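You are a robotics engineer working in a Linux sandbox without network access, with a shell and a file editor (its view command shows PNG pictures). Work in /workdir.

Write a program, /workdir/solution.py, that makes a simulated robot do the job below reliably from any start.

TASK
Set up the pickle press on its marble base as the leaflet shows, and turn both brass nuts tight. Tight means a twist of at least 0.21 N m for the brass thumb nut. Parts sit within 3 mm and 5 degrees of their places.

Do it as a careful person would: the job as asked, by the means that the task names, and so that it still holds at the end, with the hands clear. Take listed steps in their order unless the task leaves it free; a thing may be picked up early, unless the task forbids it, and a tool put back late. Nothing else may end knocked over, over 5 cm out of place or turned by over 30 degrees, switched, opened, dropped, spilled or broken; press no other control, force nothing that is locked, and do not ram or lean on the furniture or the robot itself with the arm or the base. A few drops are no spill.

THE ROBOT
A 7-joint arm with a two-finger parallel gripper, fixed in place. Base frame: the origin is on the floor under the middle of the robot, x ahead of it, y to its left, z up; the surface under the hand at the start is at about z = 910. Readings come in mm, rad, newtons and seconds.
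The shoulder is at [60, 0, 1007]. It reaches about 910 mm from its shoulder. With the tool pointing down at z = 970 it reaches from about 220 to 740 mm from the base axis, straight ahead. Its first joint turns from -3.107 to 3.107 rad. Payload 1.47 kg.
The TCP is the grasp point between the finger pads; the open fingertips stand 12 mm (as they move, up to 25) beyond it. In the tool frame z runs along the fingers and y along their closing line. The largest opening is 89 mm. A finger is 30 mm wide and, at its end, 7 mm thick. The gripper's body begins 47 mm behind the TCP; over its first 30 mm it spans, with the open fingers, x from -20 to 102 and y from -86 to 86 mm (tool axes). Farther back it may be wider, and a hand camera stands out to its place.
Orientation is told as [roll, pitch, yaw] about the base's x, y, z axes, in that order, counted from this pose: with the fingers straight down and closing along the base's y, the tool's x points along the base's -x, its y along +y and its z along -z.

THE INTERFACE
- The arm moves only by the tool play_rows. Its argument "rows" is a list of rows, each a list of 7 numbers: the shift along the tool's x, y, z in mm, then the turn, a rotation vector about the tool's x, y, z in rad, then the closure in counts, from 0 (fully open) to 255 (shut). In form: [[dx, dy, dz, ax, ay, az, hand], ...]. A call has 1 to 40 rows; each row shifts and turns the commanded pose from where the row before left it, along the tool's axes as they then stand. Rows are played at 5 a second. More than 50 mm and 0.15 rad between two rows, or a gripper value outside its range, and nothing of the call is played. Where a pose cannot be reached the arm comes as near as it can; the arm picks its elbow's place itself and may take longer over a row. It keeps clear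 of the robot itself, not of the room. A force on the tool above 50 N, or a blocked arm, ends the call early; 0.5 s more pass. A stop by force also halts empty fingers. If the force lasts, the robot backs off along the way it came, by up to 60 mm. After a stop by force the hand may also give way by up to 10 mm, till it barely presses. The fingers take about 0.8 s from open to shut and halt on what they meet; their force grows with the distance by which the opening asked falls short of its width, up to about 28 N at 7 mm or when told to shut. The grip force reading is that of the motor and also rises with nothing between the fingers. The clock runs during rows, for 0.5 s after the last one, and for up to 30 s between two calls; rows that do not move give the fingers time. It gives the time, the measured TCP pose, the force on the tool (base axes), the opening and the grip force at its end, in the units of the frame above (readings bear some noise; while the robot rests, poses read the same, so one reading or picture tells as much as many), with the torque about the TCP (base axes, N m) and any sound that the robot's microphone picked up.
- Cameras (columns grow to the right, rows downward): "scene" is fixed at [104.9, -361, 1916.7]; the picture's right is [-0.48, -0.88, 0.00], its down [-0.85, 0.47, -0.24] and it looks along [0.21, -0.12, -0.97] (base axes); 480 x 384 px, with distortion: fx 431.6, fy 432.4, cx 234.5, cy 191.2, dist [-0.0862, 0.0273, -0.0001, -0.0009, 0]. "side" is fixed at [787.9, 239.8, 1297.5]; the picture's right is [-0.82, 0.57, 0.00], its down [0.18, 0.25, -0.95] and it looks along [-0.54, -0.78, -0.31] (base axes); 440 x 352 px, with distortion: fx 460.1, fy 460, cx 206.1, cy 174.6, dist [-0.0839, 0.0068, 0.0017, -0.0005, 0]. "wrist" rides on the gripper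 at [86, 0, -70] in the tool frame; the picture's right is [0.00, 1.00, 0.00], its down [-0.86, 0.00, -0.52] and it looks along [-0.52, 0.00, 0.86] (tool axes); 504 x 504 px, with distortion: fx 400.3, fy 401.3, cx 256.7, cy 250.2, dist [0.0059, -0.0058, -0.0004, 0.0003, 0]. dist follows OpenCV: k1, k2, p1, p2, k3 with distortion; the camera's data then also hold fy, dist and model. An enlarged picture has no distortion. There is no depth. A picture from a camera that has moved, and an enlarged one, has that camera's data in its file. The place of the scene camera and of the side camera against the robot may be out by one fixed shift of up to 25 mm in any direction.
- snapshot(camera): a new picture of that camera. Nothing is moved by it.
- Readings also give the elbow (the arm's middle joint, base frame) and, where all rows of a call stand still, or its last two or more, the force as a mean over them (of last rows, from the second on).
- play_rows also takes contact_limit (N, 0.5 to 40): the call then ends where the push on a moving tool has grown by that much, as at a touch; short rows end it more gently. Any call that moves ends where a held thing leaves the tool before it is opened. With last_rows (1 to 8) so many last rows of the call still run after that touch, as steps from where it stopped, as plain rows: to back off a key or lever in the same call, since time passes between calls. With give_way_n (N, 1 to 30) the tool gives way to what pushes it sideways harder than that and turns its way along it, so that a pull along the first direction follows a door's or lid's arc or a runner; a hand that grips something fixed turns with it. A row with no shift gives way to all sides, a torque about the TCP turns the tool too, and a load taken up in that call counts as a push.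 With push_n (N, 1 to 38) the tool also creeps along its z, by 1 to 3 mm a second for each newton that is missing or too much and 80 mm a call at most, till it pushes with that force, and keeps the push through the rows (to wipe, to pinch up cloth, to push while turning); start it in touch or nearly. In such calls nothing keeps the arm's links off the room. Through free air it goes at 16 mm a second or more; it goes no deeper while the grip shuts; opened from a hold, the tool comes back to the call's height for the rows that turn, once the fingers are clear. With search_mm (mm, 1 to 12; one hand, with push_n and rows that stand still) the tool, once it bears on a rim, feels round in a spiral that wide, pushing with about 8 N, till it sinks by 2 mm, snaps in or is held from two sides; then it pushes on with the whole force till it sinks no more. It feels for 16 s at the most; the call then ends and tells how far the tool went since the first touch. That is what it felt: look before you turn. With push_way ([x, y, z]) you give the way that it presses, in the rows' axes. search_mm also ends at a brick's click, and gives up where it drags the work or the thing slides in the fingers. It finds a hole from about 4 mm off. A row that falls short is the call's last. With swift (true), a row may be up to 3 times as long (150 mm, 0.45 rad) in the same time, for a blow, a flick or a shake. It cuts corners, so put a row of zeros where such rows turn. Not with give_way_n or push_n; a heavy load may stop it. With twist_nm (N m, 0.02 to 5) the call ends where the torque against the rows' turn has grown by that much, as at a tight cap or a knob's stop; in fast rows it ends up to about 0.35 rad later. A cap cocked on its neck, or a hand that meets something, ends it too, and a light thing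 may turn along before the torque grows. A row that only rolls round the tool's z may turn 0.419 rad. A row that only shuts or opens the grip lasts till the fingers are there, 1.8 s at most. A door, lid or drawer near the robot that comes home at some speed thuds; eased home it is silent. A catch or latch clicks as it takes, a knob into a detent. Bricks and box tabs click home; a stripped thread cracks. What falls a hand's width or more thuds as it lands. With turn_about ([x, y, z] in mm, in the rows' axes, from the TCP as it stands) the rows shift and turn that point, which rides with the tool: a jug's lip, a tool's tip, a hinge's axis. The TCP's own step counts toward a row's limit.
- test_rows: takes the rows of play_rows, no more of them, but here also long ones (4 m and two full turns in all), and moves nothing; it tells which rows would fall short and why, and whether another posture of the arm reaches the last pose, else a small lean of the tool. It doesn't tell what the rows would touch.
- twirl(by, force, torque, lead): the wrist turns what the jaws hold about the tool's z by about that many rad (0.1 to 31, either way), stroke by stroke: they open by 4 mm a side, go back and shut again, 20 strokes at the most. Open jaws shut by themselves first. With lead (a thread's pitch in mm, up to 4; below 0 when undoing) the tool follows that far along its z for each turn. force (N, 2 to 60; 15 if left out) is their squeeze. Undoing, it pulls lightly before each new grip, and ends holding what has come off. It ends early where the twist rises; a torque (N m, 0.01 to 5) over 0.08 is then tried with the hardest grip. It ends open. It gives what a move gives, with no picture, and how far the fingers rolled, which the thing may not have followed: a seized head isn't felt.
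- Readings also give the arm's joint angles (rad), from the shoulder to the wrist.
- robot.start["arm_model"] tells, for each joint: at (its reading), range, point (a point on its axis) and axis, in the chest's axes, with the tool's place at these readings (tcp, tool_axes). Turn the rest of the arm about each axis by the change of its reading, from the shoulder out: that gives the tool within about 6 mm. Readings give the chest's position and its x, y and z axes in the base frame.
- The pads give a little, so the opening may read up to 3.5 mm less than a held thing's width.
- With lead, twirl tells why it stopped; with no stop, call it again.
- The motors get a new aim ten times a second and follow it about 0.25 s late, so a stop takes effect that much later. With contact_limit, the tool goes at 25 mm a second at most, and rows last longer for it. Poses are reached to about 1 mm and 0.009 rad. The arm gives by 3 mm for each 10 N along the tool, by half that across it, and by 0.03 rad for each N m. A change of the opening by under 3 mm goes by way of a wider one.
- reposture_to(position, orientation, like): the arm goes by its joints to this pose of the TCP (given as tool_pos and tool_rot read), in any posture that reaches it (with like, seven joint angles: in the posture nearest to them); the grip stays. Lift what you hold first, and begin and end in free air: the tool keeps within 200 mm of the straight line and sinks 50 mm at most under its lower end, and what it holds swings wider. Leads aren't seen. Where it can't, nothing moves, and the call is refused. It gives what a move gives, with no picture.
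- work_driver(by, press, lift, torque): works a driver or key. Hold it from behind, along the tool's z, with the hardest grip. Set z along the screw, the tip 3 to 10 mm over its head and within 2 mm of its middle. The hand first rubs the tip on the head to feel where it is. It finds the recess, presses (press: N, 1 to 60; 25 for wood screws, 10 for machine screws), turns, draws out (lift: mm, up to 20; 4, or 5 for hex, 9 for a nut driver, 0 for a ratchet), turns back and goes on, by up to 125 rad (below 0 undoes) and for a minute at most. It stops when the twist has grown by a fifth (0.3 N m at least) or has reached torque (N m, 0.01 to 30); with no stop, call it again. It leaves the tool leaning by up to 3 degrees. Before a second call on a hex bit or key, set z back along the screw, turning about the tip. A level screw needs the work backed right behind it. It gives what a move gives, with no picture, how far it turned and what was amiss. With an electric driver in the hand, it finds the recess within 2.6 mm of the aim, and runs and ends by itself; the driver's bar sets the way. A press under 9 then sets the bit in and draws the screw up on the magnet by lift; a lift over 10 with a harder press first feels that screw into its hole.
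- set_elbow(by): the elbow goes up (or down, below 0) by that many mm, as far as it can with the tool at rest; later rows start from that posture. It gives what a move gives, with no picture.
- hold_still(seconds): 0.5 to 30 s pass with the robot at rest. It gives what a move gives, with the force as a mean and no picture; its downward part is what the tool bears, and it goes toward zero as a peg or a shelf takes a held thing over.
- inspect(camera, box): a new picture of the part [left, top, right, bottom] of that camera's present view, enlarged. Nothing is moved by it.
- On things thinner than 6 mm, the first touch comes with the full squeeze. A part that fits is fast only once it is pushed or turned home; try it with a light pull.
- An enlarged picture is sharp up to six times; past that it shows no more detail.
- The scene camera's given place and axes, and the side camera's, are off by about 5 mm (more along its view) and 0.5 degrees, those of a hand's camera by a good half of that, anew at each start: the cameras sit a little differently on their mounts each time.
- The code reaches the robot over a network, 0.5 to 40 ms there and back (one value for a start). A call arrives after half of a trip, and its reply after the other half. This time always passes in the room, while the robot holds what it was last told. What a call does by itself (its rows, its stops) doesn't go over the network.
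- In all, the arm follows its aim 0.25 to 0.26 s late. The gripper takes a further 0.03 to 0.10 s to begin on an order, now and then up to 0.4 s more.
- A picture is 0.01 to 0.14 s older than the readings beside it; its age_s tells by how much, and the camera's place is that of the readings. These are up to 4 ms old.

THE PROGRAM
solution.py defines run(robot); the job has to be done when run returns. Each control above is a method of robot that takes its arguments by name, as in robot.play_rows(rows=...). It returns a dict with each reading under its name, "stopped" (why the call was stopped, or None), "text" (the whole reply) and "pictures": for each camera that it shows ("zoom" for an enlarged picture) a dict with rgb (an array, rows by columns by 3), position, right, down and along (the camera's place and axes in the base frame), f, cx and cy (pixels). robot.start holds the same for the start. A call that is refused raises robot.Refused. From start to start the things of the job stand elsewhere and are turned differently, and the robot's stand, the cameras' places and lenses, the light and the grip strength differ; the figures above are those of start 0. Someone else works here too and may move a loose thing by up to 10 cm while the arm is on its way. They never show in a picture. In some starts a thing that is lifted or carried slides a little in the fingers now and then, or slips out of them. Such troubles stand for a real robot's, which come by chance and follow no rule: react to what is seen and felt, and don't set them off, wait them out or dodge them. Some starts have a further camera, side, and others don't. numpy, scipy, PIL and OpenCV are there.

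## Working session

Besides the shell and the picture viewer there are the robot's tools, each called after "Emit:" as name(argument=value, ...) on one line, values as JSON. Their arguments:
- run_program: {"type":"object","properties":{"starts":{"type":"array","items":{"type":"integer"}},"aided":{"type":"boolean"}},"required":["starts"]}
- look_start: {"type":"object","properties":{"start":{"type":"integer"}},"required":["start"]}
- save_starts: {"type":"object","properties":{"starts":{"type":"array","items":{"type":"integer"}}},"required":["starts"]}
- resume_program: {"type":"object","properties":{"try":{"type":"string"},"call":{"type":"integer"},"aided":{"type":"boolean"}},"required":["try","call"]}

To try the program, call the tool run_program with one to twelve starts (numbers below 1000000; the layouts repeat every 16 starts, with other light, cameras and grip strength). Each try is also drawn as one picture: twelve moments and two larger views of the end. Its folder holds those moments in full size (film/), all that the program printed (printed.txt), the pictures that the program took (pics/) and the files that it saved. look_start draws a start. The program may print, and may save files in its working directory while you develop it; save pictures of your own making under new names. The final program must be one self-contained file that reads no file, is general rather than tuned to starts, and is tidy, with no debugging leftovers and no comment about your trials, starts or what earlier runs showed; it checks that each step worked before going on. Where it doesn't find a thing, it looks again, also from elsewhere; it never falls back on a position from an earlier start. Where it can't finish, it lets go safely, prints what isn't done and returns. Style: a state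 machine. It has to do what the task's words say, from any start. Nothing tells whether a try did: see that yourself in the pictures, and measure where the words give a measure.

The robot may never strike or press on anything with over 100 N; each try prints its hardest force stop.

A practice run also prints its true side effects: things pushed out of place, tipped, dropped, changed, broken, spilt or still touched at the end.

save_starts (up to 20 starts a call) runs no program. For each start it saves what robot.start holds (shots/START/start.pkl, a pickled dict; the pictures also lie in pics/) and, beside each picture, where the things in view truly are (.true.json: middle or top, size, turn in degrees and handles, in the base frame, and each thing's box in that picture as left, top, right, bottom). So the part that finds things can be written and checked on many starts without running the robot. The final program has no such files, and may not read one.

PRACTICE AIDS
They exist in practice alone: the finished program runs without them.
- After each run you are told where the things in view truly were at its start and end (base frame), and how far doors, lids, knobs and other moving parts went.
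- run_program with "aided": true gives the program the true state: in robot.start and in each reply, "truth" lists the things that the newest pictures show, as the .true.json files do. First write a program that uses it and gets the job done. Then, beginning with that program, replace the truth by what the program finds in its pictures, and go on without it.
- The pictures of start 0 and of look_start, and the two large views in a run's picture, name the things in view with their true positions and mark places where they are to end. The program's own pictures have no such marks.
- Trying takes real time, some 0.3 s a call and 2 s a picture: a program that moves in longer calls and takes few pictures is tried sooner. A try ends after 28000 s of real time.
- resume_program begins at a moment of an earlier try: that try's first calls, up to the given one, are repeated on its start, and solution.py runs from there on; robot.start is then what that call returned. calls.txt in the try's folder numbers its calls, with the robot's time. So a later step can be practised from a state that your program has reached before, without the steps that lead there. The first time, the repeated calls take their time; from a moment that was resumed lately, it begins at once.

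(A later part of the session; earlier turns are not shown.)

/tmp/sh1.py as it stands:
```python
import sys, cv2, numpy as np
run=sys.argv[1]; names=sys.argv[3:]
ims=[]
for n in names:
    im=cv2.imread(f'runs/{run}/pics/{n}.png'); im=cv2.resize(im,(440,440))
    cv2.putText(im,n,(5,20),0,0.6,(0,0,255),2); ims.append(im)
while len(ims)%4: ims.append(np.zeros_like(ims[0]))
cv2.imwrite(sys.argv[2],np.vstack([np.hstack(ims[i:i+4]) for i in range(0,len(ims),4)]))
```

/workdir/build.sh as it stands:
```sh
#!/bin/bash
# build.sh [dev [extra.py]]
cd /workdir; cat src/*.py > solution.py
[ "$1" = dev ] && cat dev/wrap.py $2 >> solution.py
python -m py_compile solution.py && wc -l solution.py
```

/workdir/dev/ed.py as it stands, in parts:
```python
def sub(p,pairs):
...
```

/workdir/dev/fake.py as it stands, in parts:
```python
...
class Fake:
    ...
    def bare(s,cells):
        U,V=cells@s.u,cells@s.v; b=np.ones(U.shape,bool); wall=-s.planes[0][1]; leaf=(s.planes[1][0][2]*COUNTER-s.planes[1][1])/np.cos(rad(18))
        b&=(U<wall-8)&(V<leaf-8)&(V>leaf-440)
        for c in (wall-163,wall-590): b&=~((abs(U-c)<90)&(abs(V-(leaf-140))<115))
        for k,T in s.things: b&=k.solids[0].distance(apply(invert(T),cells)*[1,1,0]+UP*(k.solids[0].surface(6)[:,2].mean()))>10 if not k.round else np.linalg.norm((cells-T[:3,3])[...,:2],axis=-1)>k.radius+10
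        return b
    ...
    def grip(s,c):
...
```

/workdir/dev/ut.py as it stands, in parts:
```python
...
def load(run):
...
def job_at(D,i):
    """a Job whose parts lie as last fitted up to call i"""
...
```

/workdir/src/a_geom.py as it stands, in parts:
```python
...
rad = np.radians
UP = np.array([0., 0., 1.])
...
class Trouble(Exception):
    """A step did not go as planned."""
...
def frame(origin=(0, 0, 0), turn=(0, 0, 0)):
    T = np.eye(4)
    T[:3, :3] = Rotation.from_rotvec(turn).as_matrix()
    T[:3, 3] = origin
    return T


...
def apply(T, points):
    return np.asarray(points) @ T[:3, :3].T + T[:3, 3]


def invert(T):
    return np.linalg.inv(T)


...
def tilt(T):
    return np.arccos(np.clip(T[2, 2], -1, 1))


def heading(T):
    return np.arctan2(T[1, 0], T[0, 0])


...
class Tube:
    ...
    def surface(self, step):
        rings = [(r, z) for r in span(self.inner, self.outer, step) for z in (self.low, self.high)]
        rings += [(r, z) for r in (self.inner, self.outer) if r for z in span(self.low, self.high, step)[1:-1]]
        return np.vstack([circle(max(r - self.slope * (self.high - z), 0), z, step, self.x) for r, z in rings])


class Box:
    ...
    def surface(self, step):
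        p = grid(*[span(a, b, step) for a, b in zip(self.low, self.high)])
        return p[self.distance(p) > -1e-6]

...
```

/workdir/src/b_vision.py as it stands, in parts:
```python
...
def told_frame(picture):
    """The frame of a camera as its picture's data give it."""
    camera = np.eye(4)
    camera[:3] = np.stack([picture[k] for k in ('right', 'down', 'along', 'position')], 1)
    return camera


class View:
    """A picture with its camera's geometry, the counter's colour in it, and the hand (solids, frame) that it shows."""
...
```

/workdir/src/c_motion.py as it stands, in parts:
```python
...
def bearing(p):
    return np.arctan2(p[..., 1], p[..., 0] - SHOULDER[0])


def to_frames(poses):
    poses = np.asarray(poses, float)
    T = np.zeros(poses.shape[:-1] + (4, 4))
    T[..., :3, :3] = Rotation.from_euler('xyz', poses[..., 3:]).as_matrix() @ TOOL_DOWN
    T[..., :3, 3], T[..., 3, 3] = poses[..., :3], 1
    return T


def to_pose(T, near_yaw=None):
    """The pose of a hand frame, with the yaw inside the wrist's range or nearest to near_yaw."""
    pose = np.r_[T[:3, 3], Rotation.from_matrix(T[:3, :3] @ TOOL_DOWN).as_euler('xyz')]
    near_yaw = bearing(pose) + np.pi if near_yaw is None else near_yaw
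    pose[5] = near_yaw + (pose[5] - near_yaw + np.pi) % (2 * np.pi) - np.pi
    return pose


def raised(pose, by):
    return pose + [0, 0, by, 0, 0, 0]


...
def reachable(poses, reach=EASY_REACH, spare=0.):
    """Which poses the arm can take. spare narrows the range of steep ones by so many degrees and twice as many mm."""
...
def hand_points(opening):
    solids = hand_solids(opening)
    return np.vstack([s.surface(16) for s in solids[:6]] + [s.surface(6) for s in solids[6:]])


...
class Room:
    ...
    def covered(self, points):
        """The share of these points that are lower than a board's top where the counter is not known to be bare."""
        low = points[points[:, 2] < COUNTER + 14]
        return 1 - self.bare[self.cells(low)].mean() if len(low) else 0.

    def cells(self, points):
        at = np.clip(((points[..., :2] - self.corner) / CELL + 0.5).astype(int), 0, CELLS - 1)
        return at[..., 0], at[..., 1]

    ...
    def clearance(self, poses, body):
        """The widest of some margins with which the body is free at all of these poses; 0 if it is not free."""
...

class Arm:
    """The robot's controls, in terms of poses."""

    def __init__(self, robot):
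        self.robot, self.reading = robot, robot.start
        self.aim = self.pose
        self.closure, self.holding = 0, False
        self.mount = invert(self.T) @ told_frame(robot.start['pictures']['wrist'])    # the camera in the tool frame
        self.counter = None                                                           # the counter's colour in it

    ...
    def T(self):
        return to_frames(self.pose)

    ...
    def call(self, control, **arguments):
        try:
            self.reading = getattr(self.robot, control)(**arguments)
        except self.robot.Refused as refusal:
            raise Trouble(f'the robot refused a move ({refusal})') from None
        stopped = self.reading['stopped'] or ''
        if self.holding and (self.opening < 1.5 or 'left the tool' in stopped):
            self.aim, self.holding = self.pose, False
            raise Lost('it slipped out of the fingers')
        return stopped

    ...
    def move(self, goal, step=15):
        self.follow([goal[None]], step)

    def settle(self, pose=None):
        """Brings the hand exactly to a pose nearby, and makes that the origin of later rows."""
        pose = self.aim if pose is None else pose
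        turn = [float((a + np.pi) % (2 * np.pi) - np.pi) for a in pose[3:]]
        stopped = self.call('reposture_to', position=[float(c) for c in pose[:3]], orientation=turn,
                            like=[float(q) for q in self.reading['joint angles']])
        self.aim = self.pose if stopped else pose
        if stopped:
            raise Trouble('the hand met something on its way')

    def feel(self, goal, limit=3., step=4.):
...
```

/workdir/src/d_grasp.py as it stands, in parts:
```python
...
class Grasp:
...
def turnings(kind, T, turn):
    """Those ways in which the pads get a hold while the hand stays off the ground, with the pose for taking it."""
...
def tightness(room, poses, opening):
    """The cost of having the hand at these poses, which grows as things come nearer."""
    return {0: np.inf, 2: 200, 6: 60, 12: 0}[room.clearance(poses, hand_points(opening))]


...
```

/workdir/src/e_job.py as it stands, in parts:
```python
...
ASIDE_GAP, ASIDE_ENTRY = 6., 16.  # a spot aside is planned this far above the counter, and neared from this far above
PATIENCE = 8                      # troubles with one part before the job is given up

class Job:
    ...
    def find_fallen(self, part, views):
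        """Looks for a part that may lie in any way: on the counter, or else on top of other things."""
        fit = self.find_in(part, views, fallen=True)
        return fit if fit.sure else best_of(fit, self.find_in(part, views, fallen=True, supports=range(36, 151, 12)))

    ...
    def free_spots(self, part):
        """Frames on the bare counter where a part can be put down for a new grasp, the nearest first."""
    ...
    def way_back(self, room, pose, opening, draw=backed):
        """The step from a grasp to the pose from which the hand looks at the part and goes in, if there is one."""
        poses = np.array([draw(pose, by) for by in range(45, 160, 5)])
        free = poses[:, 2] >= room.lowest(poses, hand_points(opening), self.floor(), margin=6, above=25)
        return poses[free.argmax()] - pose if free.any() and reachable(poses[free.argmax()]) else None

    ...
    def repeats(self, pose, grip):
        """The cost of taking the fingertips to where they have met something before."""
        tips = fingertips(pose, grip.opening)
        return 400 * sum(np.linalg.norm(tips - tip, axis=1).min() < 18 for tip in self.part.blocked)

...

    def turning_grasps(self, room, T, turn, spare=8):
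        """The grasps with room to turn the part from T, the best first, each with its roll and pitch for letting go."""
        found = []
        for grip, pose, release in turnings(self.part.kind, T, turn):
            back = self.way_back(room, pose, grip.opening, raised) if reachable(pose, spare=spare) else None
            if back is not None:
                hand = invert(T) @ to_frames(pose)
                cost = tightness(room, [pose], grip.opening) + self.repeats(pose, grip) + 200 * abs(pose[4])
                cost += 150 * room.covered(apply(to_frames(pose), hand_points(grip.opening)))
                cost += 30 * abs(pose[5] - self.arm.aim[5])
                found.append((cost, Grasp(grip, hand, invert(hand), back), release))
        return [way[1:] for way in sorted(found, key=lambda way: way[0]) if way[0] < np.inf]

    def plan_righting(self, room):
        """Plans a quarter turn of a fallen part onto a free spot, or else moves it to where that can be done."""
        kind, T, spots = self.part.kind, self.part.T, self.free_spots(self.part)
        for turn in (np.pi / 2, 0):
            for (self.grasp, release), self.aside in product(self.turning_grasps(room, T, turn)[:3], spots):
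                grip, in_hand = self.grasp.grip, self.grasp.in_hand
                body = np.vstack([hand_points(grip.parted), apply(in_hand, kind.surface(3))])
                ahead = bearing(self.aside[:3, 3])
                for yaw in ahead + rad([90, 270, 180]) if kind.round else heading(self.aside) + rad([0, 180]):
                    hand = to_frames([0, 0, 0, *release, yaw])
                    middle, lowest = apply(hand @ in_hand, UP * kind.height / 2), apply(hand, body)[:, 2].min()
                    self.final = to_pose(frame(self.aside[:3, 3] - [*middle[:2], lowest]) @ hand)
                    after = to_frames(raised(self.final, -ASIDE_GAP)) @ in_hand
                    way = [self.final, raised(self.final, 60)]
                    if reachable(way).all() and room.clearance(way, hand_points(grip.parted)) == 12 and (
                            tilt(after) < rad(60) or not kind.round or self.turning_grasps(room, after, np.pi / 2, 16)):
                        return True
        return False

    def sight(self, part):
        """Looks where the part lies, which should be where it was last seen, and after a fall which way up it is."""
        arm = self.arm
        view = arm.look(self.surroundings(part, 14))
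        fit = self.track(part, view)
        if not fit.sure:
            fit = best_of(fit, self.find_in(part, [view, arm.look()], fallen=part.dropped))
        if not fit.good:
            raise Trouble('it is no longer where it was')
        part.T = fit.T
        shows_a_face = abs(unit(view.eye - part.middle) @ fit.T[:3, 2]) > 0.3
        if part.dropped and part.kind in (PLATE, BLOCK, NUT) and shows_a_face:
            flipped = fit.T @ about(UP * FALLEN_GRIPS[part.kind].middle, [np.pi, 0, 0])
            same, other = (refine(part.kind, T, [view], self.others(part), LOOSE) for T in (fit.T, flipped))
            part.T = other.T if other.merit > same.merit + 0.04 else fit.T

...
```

View /tmp/a.png

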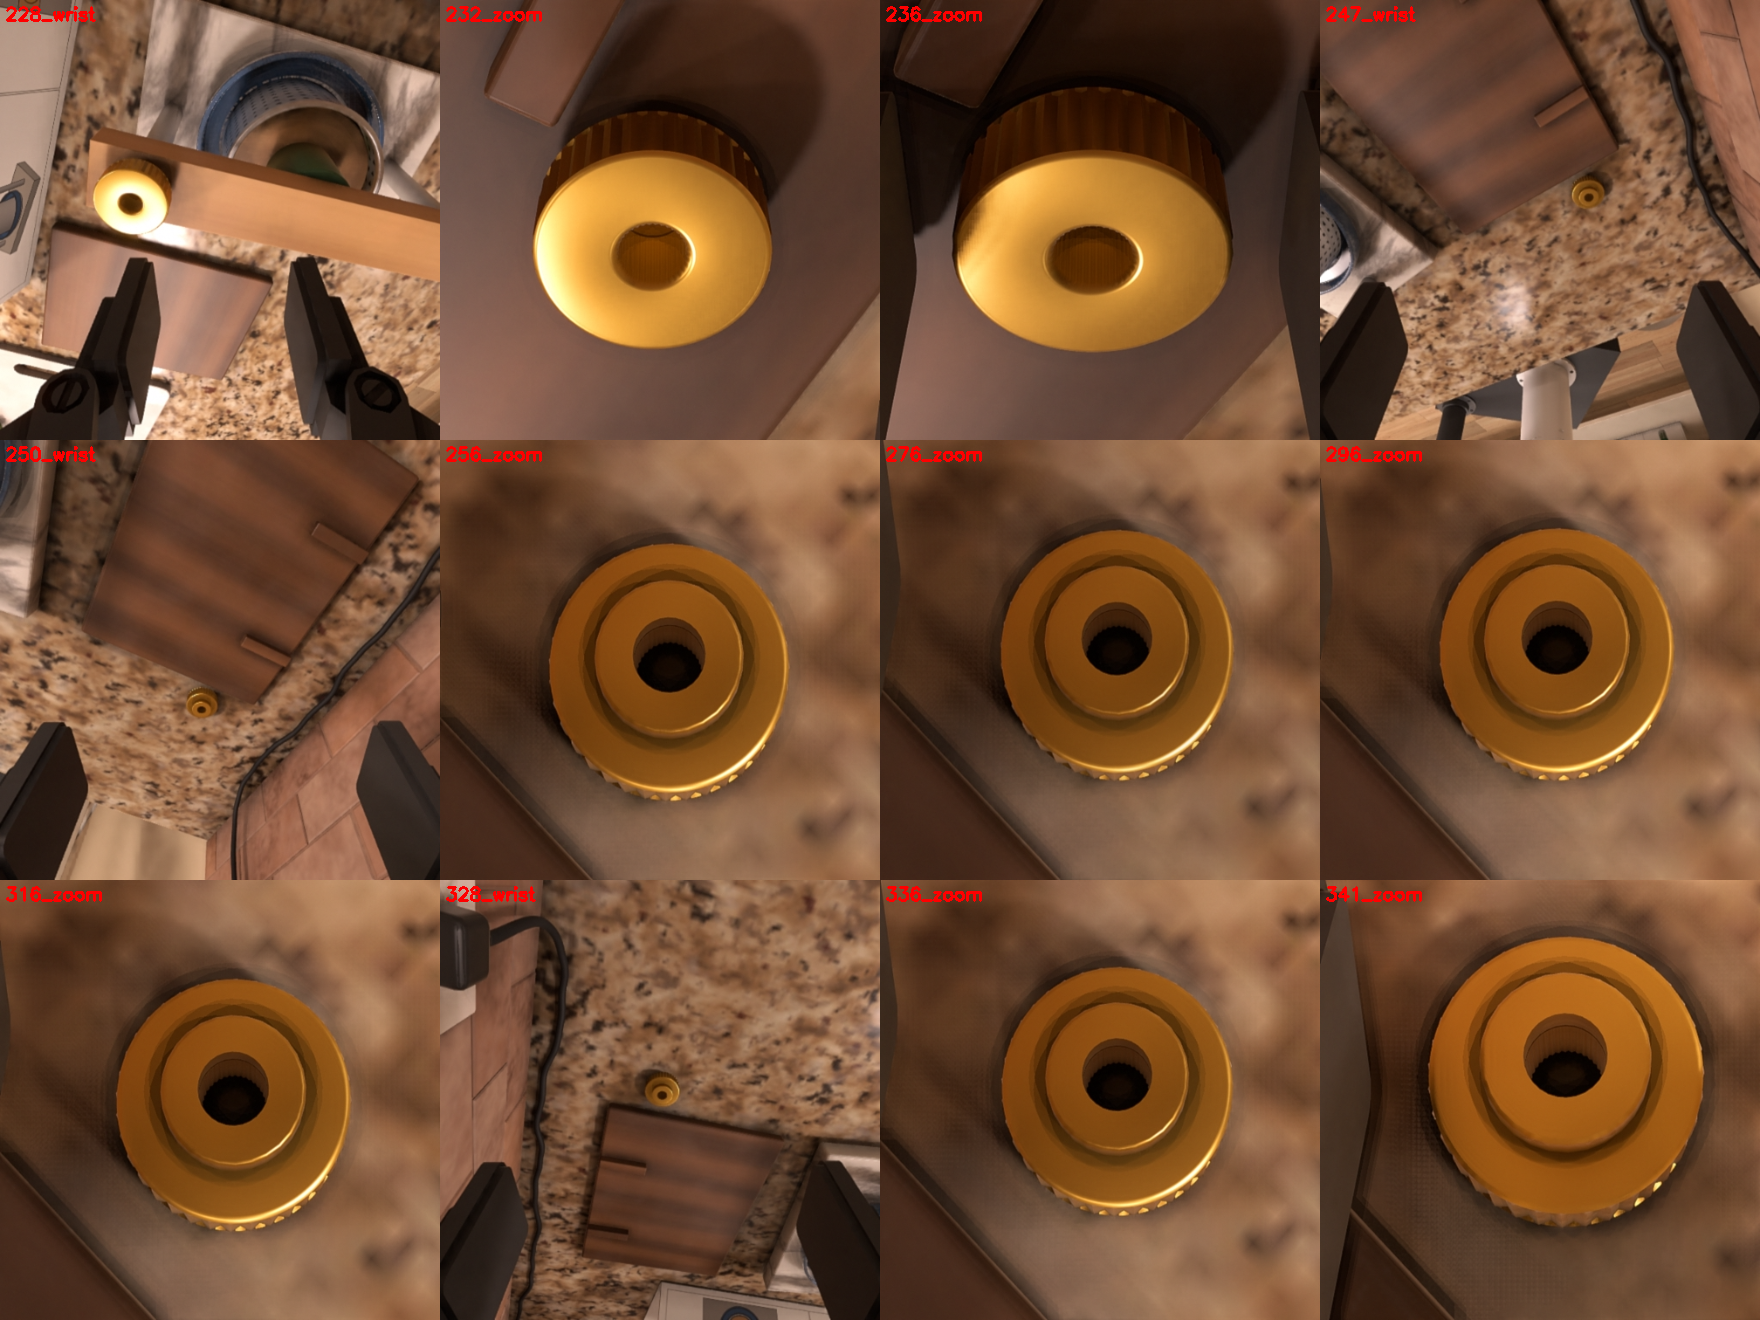

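View /tmp/b.png

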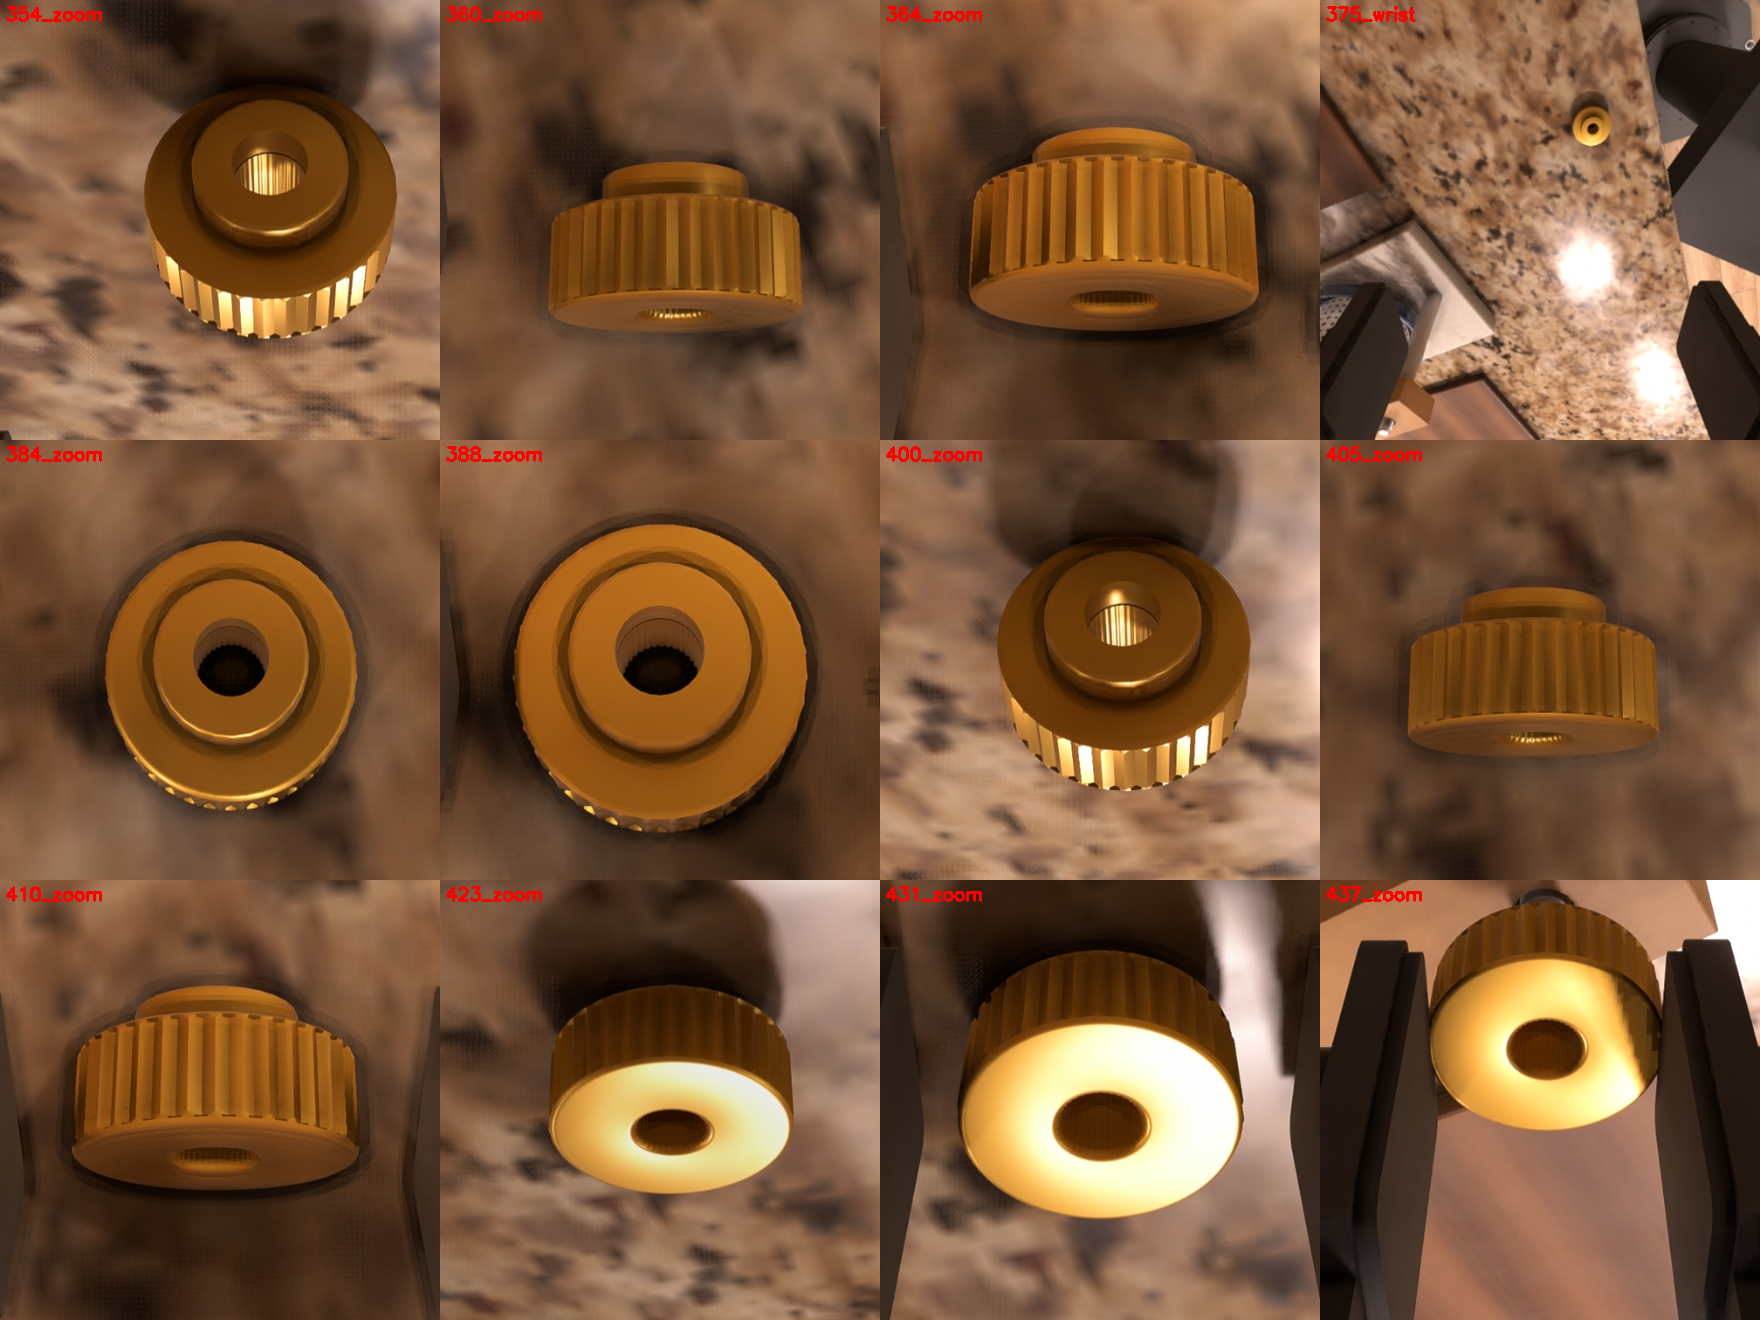

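```bash
cd /workdir && cp -r src src_v4 && cat dev/ut.py dev/mk.py dev/drop.py dev/wrap.py; ls runs | tail -30; cat runs/034_start102/pics/256_zoom.json | head -40
```

```text
import sys,pickle,json,time,glob,os
exec(''.join(open(f).read() for f in sorted(glob.glob('/workdir/src/*.py'))))
np.set_printoptions(precision=2,suppress=True,linewidth=200)
KN={'press base':BASE,'drip dish':DISH,'cucumber basket':BASKET,'wooden pressing plate':PLATE,'green pressing block':BLOCK,'cross bar':BAR,'brass thumb nut':NUT}
def truths(tr):
    return [(KN[t['name']],frame([*t['centre'][:2],t['centre'][2]-KN[t['name']].height/2],[0,0,rad(t['yaw'])]),t) for t in tr or [] if t['name'] in KN]
def overlay(view,items,scale=2,others=()):
    im=cv2.resize(view.rgb[:,:,::-1],None,fx=scale,fy=scale,interpolation=cv2.INTER_CUBIC)
    for k,T in items:
        o=Outline(k,T,view,[(a.solids,b) for a,b in list(items)+list(others) if b is not T])
        for u in view.project(apply(T,o.points)):
            cv2.circle(im,tuple(int(c) for c in np.round((u+.5)*scale-.5)),1,(0,0,255) if k is not NUT else (255,0,0),-1)
    return im
def sheet(name,ims,cols,size):
    ims=[cv2.resize(i,(size,int(size*i.shape[0]/i.shape[1])),interpolation=cv2.INTER_AREA) for i in ims]
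    ims=[np.pad(i,((0,size-i.shape[0]),(0,0),(0,0))) for i in ims]
    while len(ims)%cols: ims.append(np.zeros_like(ims[0]))
    cv2.imwrite(name,np.vstack([np.hstack(ims[i:i+cols]) for i in range(0,len(ims),cols)]))
MOUNT0=np.eye(4); MOUNT0[:3,:3]=CAMERA_AXES; MOUNT0[:3,3]=CAMERA
def hand_at(D,i):
    L=D['log']; j=i
    while not isinstance(L[j][2],dict) or 'tool_pos' not in L[j][2]: j-=1
    q=L[j][2]; return q['width'],to_frames(np.r_[q['tool_pos'],q['tool_rot']])
def survey_ids(D):
    P=pics(D); return P[:next((j for j,i in enumerate(P) if D['log'][i][0]=='inspect' or hand_at(D,i)[0]<80),len(P))]
def load(run):
    D=pickle.load(open(f'/workdir/runs/{run}/log.pkl','rb'))
    if np.shape(D['mount'])!=(4,4):
        f=f'/workdir/runs/{run}/mount.npy'
        if not os.path.exists(f):
            shots=[(D['log'][i][2]['pictures']['wrist'],(None,hand_at(D,i)[1])) for i in survey_ids(D)]
            np.save(f,calibrate(shots,match_pictures([p for p,_ in shots]),MOUNT0))
        D['mount']=np.load(f)
    return D
def view_at(D,i,mount=None):
    r=D['log'][i][2]; p=next(iter(r['pictures'].values())); w,T=hand_at(D,i)
    v=View(p,T@(D['mount'] if mount is None else mount),D['counter'],(hand_solids(float(np.clip(w,0,88.9))),T))
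    v.truth=truths(r.get('truth')); v.T=T; v.width=w; v.picture=p
    return v
def pics(D): return [i for i,(n,k,r) in enumerate(D['log']) if n in('snapshot','inspect')]
class R0:
    def __init__(s,st): s.start=st
def job_at(D,i):
    """a Job whose parts lie as last fitted up to call i"""
    L=D['log']; job=Job(R0(L[0][2])); job.middle,job.planes,job.bare=D['middle'],D['planes'],D['bare']; job.arm.mount,job.arm.counter=D['mount'],D['counter']
    nuts=[]
    for n,what,name,T,e,c in D['fits']:
        if n>i or e<0.6: continue
        ps=[p for p in [job.base]+job.parts if p.kind.name==name]
        p=next((p for p in ps if p.T is None),None) or min(ps,key=lambda p:np.linalg.norm(p.T[:3,3]-T[:3,3])); p.T=T
    for p in job.parts:
        s,u,l=job.misplaced(p,p.T,THREAD_LENGTH*(p.kind is NUT)); p.done=s<3 and abs(u)<3
    job.part=next((p for p in job.parts if not p.done),None)
    job.arm.reading=next(r for n,a,r in L[i::-1] if isinstance(r,dict) and 'tool_pos' in r); job.arm.aim=job.arm.pose
    return job
# mk.py RUN CALL "settings" scenario.py : builds a dev solution that goes on from that call
exec(open('/workdir/dev/ut.py').read())
import zlib,base64,subprocess
run,call=sys.argv[1],int(sys.argv[2]); D=load(run); job=job_at(D,call)
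w=dict(D['log'][0][2]['pictures']['wrist']); w={k:(np.asarray(v).tolist() if k!='rgb' else v.shape) for k,v in w.items() if k!='truth'}
S=dict(w=w,mount=D['mount'].tolist(),counter=D['counter'].tolist(),planes=[(n.tolist(),float(o)) for n,o in D['planes']],bare=np.packbits(D['bare']).tobytes(),middle=D['middle'].tolist(),T=[p.T.tolist() for p in [job.base]+job.parts],done=[bool(p.done) for p in job.parts])
print([(p.kind.name,p.done) for p in job.parts])
src=f'''
import zlib as _z, base64 as _b
_S=_pk.loads(_z.decompress(_b.b64decode({base64.b64encode(zlib.compress(pickle.dumps(S)))!r})))
_init=Job.__init__
def _again(job,rec):
    w=dict(_S['w'],rgb=np.zeros(_S['w']['rgb'],np.uint8)); rec.start=dict(rec.start,pictures=dict(wrist=w)); rec.log[0]=('start',{{}},rec.start)
    if 'tool_pos' not in rec.start: rec.start.update({{k:v for k,v in rec.r.hold_still(seconds=0.5).items() if k!='pictures'}})
    _init(job,rec); a=job.arm; a.mount,a.counter=np.array(_S['mount']),np.array(_S['counter']); a.closure=round(255*(1-a.opening/FULL_OPENING))
    job.planes=[(np.array(n),o) for n,o in _S['planes']]; job.middle=np.array(_S['middle'])
    job.bare=np.unpackbits(np.frombuffer(_S['bare'],np.uint8))[:CELLS*CELLS].reshape(CELLS,CELLS).astype(bool)
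    for p,T in zip([job.base]+job.parts,_S['T']): p.T=np.array(T)
    for p,d in zip(job.parts,_S['done']): p.done=d
    job.survey=lambda: job.next_part
    rec.fits+=[(0,'given',p.kind.name,p.T,1,1) for p in [job.base]+job.parts]
Job.__init__=_again
{sys.argv[3]}
'''+(open(sys.argv[4]).read() if len(sys.argv)>4 else '')
open('/tmp/x.py','w').write(src); subprocess.run('./build.sh dev /tmp/x.py',shell=True,cwd='/workdir')

# ======== development scenario: lets parts fall while they are carried ========
def _main(job):
    rec, arm = job.robot, job.arm
    dice = np.random.default_rng(int(abs(sum(rec.start['tool_pos'])) * 10) + _SALT)
    todo = {id(p): _N for p in job.parts if p.kind.name.split()[-1] in _WHICH}
    travel, follow_ = job.travel, arm.follow
    def faulty(legs, step=35):
        if not (arm.holding and todo.get(id(job.part)) and step == globals().get("_STEP",28) and job.aside is None):
            return follow_(legs, step)
        todo[id(job.part)] -= 1
        play = arm.play
        def p(poses, **o):
            arm.play = play
            k = int(np.clip(dice.uniform(*_WHEN) * len(poses), 1, len(poses) - 2))
            chunk = np.vstack([arm.aim, poses[:k + 2]]); T = to_frames(chunk)
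            wide = round(255 * (1 - (arm.opening + 10) / FULL_OPENING))
            rows = [[*map(float, s[:3, 3]), *map(float, Rotation.from_matrix(s[:3, :3]).as_rotvec()), 255 if i < k else wide]
                    for i, s in enumerate(invert(T[:-1]) @ T[1:])]
            arm.holding = False; rec.w('~~ DROP', job.part.kind.name, 'row', k, 'of', len(poses))
            arm.call('play_rows', rows=rows); arm.aim = chunk[-1]; arm.closure = wide
            raise Lost('it slipped out of the fingers')
        arm.play = p
        follow_(legs, step)
    arm.follow = faulty
    for i in globals().get("_LOST", ()): job.parts[i].T, job.parts[i].dropped, job.parts[i].hint = None, True, arm.pose[:3]
    if globals().get("_QUICK"): job.screw = lambda: None
    job.run()


# ======== development recorder ========
import pickle as _pk, time as _tm, traceback as _tb, io as _io, contextlib as _cl
_KN={'press base':BASE,'drip dish':DISH,'cucumber basket':BASKET,'wooden pressing plate':PLATE,'green pressing block':BLOCK,'cross bar':BAR,'brass thumb nut':NUT}
class _Rec:
    def __init__(s,r): s.r=r; s.start=r.start; s.Refused=r.Refused; s.log=[('start',{},r.start)]; s.truth=r.start.get('truth'); s.f=open('trace.txt','w'); s.t=0; s.fits=[]
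    def w(s,*a): print(f'{len(s.log)-1:3d} {s.t:5.1f}',*a,file=s.f,flush=True)
    def __getattr__(s,n):
        def call(**k):
            try: r=getattr(s.r,n)(**k)
            except s.Refused as e: s.log.append((n,k,str(e))); s.w('REFUSED',n,e); raise
            s.log.append((n,k,r)); s.t=r.get('time_s',s.t)
            if r.get('pictures'): s.truth=r.get('truth')
            else:
                snd=[l for l in r['text'].split('\n') if 'sound' in l]
                o={a:b for a,b in k.items() if a not in('rows','like','position','orientation')}
                s.w('   ',n[:5],len(k.get('rows',[])) or '',o or '',r.get('tool_pos'),np.round(np.degrees(r.get('tool_rot',0))).astype(int),'F',r.get('mean force',r.get('wrist_force')),'T',r.get('wrist_torque'),'w',r.get('width'),r.get('fingers rolled',''),(r.get('stopped') or '')[:70],snd or '')
            return r
        return call
def _cmp(rec,kind,T):
    c=apply(T,UP*kind.height/2); ts=[t for t in rec.truth or [] if _KN.get(t['name']) is kind]
    s=f'{kind.name} {np.round(c,1)} yaw {np.degrees(heading(T)):.1f} tilt {np.degrees(tilt(T)):.1f}'
    if ts:
        t=min(ts,key=lambda t:np.linalg.norm(t['centre']-c)); s+=f" ERR {np.round(c-t['centre'],1)} (yaw {t['yaw']:.0f} tilt {t['tilt']})"
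    return s
_run=run
def run(robot):
    rec=_Rec(robot); g=globals()
    def wrap(name):
        f=getattr(Job,name)
        def h(self,*a,**k):
            rec.w('==',name,self.part.kind.name); t=_tm.process_time()
            try: return f(self,*a,**k)
            except Trouble as e: rec.w('!! TROUBLE',e); raise
            finally:
                if name=='survey':
                    rec.w('mount',np.round(self.arm.mount[:3,3],2),'planes',[(np.round(n,3),round(d)) for n,d in self.planes],'cpu',round(_tm.process_time()-t,1))
                    rec.truth=rec.start.get('truth')
                    for p in self.known(): rec.w('  ',_cmp(rec,p.kind,p.T))
                if name=='measure_in_hand': rec.w('  in hand',np.round(self.in_hand[:3,3],1),np.round(self.in_hand[:3,2],3))
        setattr(Job,name,h)
    for n in _STATES:
        if hasattr(Job,n): wrap(n)
    for n in ('search','find','refine','follow'):
        def mk(n,f):
            def h(kind,*a,**k):
                rec.depth=getattr(rec,'__dict__').get('depth',0)+1
                try: fit=f(kind,*a,**k)
                finally: rec.depth-=1
                if rec.depth==0:
                    rec.w('  ',n,f'e{fit.edges:.2f} c{fit.colour:.2f}',_cmp(rec,kind,fit.T)); rec.fits.append((len(rec.log)-1,n,kind.name,fit.T,fit.edges,fit.colour))
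                return fit
            return h
        g[n]=mk(n,g[n])
    job=Job(rec)
    try: (g.get('_main') or (lambda j:j.run()))(job)
    except BaseException: rec.w(_tb.format_exc()); print(_tb.format_exc()[-500:])
    finally: _pk.dump(dict(log=rec.log,fits=rec.fits,mount=job.arm.mount,counter=job.arm.counter,planes=job.planes,bare=job.bare,middle=job.middle),open('log.pkl','wb'))
_STATES='survey locate approach take carry set_down let_go check_placed screw recover finish give_up measure_in_hand drag audit start_thread tighten put_aside caught check_press'.split()
022_start44
022_start45
023_start44
024_start40
025_start40
026_start40
027_start46
027_start47
027_start48
027_start50
028_start49
028_start54
029_start49
030_start49
031_start49
032_start49
033_start51
033_start53
033_start60
034_start100
034_start101
034_start102
034_start103
034_start104
034_start105
034_start106
034_start107
035_start102
035_start105
035_start107
{"position": [571.4, 128.7, 1091.3], "right": [-1.0, -0.0004, -0.0003], "down": [-0.0002, 0.878, -0.4787], "along": [0.0004, -0.4787, -0.878], "f": 1483.7, "cx": 269.3, "cy": -242.5, "age_s": 0.029}
```

```bash
cd /workdir && cat > dev/t20.py <<'E'
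exec(open('/workdir/dev/ut.py').read())
D=load('035_start102'); L=D['log']
n=[i for i,(a,b,c) in enumerate(L) if a=='twirl'][3]
job=job_at(D,len(L)-1)
for p in job.parts: p.done=True
nuts=job.parts[5:]
P=json.load(open('runs/034_start102/pics/247_wrist.json')); P['rgb']=cv2.imread('runs/034_start102/pics/247_wrist.png')[:,:,::-1].copy()
P2=json.load(open('runs/034_start102/pics/250_wrist.json')); P2['rgb']=cv2.imread('runs/034_start102/pics/250_wrist.png')[:,:,::-1].copy()
vs=[View(p,told_frame(p),D['counter']) for p in (P,P2)]
part=nuts[1]; part.done=False; part.T=None; part.dropped=True; job.part=part
fit=job.find_fallen(part,vs); print(fit.T,fit.sure); part.T=fit.T
job.arm.aim=np.array([571,128,1091,0,0,rad(270)])
room=job.room(part)
for turn in (np.pi/2,0):
    for g,rel in job.turning_grasps(room,part.T,turn)[:8]:
        pose=to_pose(part.T@g.hand); print(turn,pose[:3],np.degrees(pose[3:]),'cov',room.covered(apply(to_frames(pose),hand_points(g.grip.opening))),tightness(room,[pose],g.grip.opening))
i,j=room.cells(part.middle); im=np.uint8(room.bare[i-60:i+60,j-60:j+60])*255
cv2.imwrite('/tmp/a.png',cv2.resize(im,None,fx=5,fy=5,interpolation=0))
pickle.dump(part.T,open('/tmp/nutT.pkl','wb'))
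E
python3 dev/t20.py
```

```text
[[  0.7   -0.71  -0.   570.03]
 [ -0.71  -0.7   -0.    98.61]
 [  0.     0.    -1.   925.19]
 [  0.     0.     0.     1.  ]] False
1.5707963267948966 [570.01 112.2  936.41] [-0. 60. 90.] cov 0.0535714285714286 0
1.5707963267948966 [570.01 112.2  936.41] [ 0. 60. 90.] cov 0.0535714285714286 0
0 [571.29  88.66 935.34] [  0.     0.   277.36] cov 0.0 0
0 [568.68  88.67 935.34] [  0.     0.   262.36] cov 0.0 0
0 [566.16  89.35 935.34] [  0.     0.   247.36] cov 0.0 0
0 [573.82  89.33 935.34] [  0.     0.   292.36] cov 0.008620689655172376 0
0 [563.91  90.66 935.34] [  0.     0.   232.36] cov 0.0 0
0 [576.08  90.63 935.34] [  0.     0.   307.36] cov 0.03448275862068961 0
0 [562.07  92.51 935.34] [  0.     0.   217.36] cov 0.0 0
0 [560.77  94.77 935.34] [  0.     0.   202.36] cov 0.0 0
```

```bash
cd /workdir && cat > /tmp/e1.py <<'E'
exec(open('dev/ed.py').read())
sub('src/e_job.py',[
("PATIENCE = 8                      #","PATIENCE = 16                     #"),
(("    def turning_grasps(","    def sight("),'''    def turning_grasps(self, room, T, turn, spare=8):
        """The three best grasps with room to turn the part from T: their rank, and the roll and pitch for letting go.

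        Untried grasps rank first, then those over bare counter, then those that do turn the part.
        """
        found = []
        for grip, pose, release in turnings(self.part.kind, T, turn):
            back = self.way_back(room, pose, grip.opening, raised) if reachable(pose, spare=spare) else None
            cost = np.inf if back is None else tightness(room, [pose], grip.opening)
            if cost < np.inf:
                hand = invert(T) @ to_frames(pose)
                covered = room.covered(apply(to_frames(pose), hand_points(grip.opening)))
                cost += 150 * covered + 200 * abs(pose[4]) + 30 * abs(pose[5] - self.arm.aim[5])
                rank = self.repeats(pose, grip), covered > 0.02, turn == 0, cost
                found.append((rank, Grasp(grip, hand, invert(hand), back), release))
        return sorted(found, key=lambda way: way[0])[:3]

    def plan_righting(self, room):
        """Plans a quarter turn of a fallen part onto a free spot, or else moves it to where that can be done."""
        kind, T, spots = self.part.kind, self.part.T, self.free_spots(self.part)
        ways = self.turning_grasps(room, T, np.pi / 2) + self.turning_grasps(room, T, 0)
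        for (_, self.grasp, release), self.aside in product(sorted(ways, key=lambda way: way[0]), spots):
            grip, in_hand = self.grasp.grip, self.grasp.in_hand
            body = np.vstack([hand_points(grip.parted), apply(in_hand, kind.surface(3))])
            ahead = bearing(self.aside[:3, 3])
            for yaw in ahead + rad([90, 270, 180]) if kind.round else heading(self.aside) + rad([0, 180]):
                hand = to_frames([0, 0, 0, *release, yaw])
                middle, lowest = apply(hand @ in_hand, UP * kind.height / 2), apply(hand, body)[:, 2].min()
                self.final = to_pose(frame(self.aside[:3, 3] - [*middle[:2], lowest]) @ hand)
                after = to_frames(raised(self.final, -ASIDE_GAP)) @ in_hand
                way = [self.final, raised(self.final, 60)]
                if reachable(way).all() and room.clearance(way, hand_points(grip.parted)) == 12 and (
                        tilt(after) < rad(60) or not kind.round or self.turning_grasps(room, after, np.pi / 2, 16)):
                    return True
        return False

'''),
])
sub('src/c_motion.py',[
('''class Arm:
''','''class Refusal(Trouble):
    """The robot has refused a call, and has not moved."""


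class Arm:
'''),
("raise Trouble(f'the robot refused","raise Refusal(f'the robot refused"),
('''        stopped = self.call('reposture_to', position=[float(c) for c in pose[:3]], orientation=turn,
                            like=[float(q) for q in self.reading['joint angles']])
''','''        try:
            stopped = self.call('reposture_to', position=[float(c) for c in pose[:3]], orientation=turn,
                                like=[float(q) for q in self.reading['joint angles']])
        except Refusal:
            return self.move(pose)
'''),
])
E
cat dev/ed.py; python3 /tmp/e1.py; grep -n "def sight" -B3 -A3 src/e_job.py; awk 'length>120' src/*.py
```

```text
def sub(p,pairs):
    s=open(p).read()
    for a,b in pairs:
        if isinstance(a,tuple):
            assert s.count(a[0])==1,(a[0],s.count(a[0]))
            i=s.index(a[0]); j=s.index(a[1],i) if a[1] else len(s); s=s[:i]+b+s[j:]
        else:
            assert s.count(a)==1,(a,s.count(a)); s=s.replace(a,b)
    open(p,'w').write(s)
362-                    return True
363-        return False
364-
365:    def sight(self, part):
366-        """Looks where the part lies, which should be where it was last seen, and after a fall which way up it is."""
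367-        arm = self.arm
368-        view = arm.look(self.surroundings(part, 14))
```

```bash
cd /workdir && cat runs/034_start107/printed.txt; cat runs/035_start107/printed.txt; grep -n "TROUBLE" runs/035_start107/trace.txt | head; ls runs/034_start107/pics | grep png | tr '\n' ' '
```

```text
cucumber basket: it sits 6.3 mm beside and 2.7 mm above its place, tilted by 3.3 degrees
pressing plate: it slipped out of the fingers
pressing plate: it sits 1.7 mm beside and -3.0 mm above its place, tilted by 0.5 degrees
The press is set up and both nuts are tight.
cross bar: it slipped out of the fingers
The press is set up and both nuts are tight.
229:160 269.6 !! TROUBLE it slipped out of the fingers
000_scene.png 000_side.png 000_wrist.png 004_wrist.png 009_wrist.png 012_wrist.png 016_wrist.png 019_wrist.png 023_wrist.png 027_wrist.png 030_wrist.png 034_wrist.png 037_wrist.png 042_zoom.png 047_zoom.png 055_wrist.png 056_wrist.png 063_zoom.png 066_zoom.png 067_wrist.png 073_zoom.png 077_zoom.png 085_zoom.png 086_wrist.png 092_zoom.png 096_zoom.png 097_wrist.png 104_wrist.png 107_wrist.png 112_zoom.png 116_zoom.png 123_zoom.png 124_wrist.png 130_zoom.png 133_zoom.png 134_wrist.png 139_zoom.png 143_zoom.png 154_wrist.png 158_wrist.png 163_zoom.png 167_zoom.png 174_zoom.png 175_wrist.png 180_zoom.png 184_zoom.png 185_wrist.png 191_wrist.png 194_wrist.png 199_wrist.png 202_wrist.png 205_wrist.png 208_wrist.png 211_wrist.png 215_wrist.png 218_wrist.png 221_wrist.png 224_wrist.png 229_zoom.png 233_zoom.png 238_zoom.png 239_wrist.png 245_zoom.png 248_zoom.png 249_wrist.png 253_zoom.png 257_zoom.png 264_zoom.png 265_wrist.png 270_zoom.png 273_zoom.png 274_wrist.png 280_wrist.png 284_wrist.png 297_wrist.png 301_wrist.png 305_wrist.png 311_wrist.png 312_wrist.png 318_wrist.png 321_wrist.png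 322_wrist.png 326_zoom.png 330_zoom.png 337_zoom.png 338_wrist.png 343_zoom.png 355_zoom.png 356_wrist.png 360_zoom.png 364_zoom.png 370_zoom.png 371_wrist.png 376_zoom.png 386_zoom.png 387_wrist.png 
```

```bash
cd /workdir && python3 /tmp/sh1.py 034_start107 /tmp/a.png 077_zoom 085_zoom 092_zoom 096_zoom 097_wrist 112_zoom 130_zoom 133_zoom 174_zoom 180_zoom 184_zoom 185_wrist 229_zoom 245_zoom 248_zoom 249_wrist
```

```text
(no output)
```

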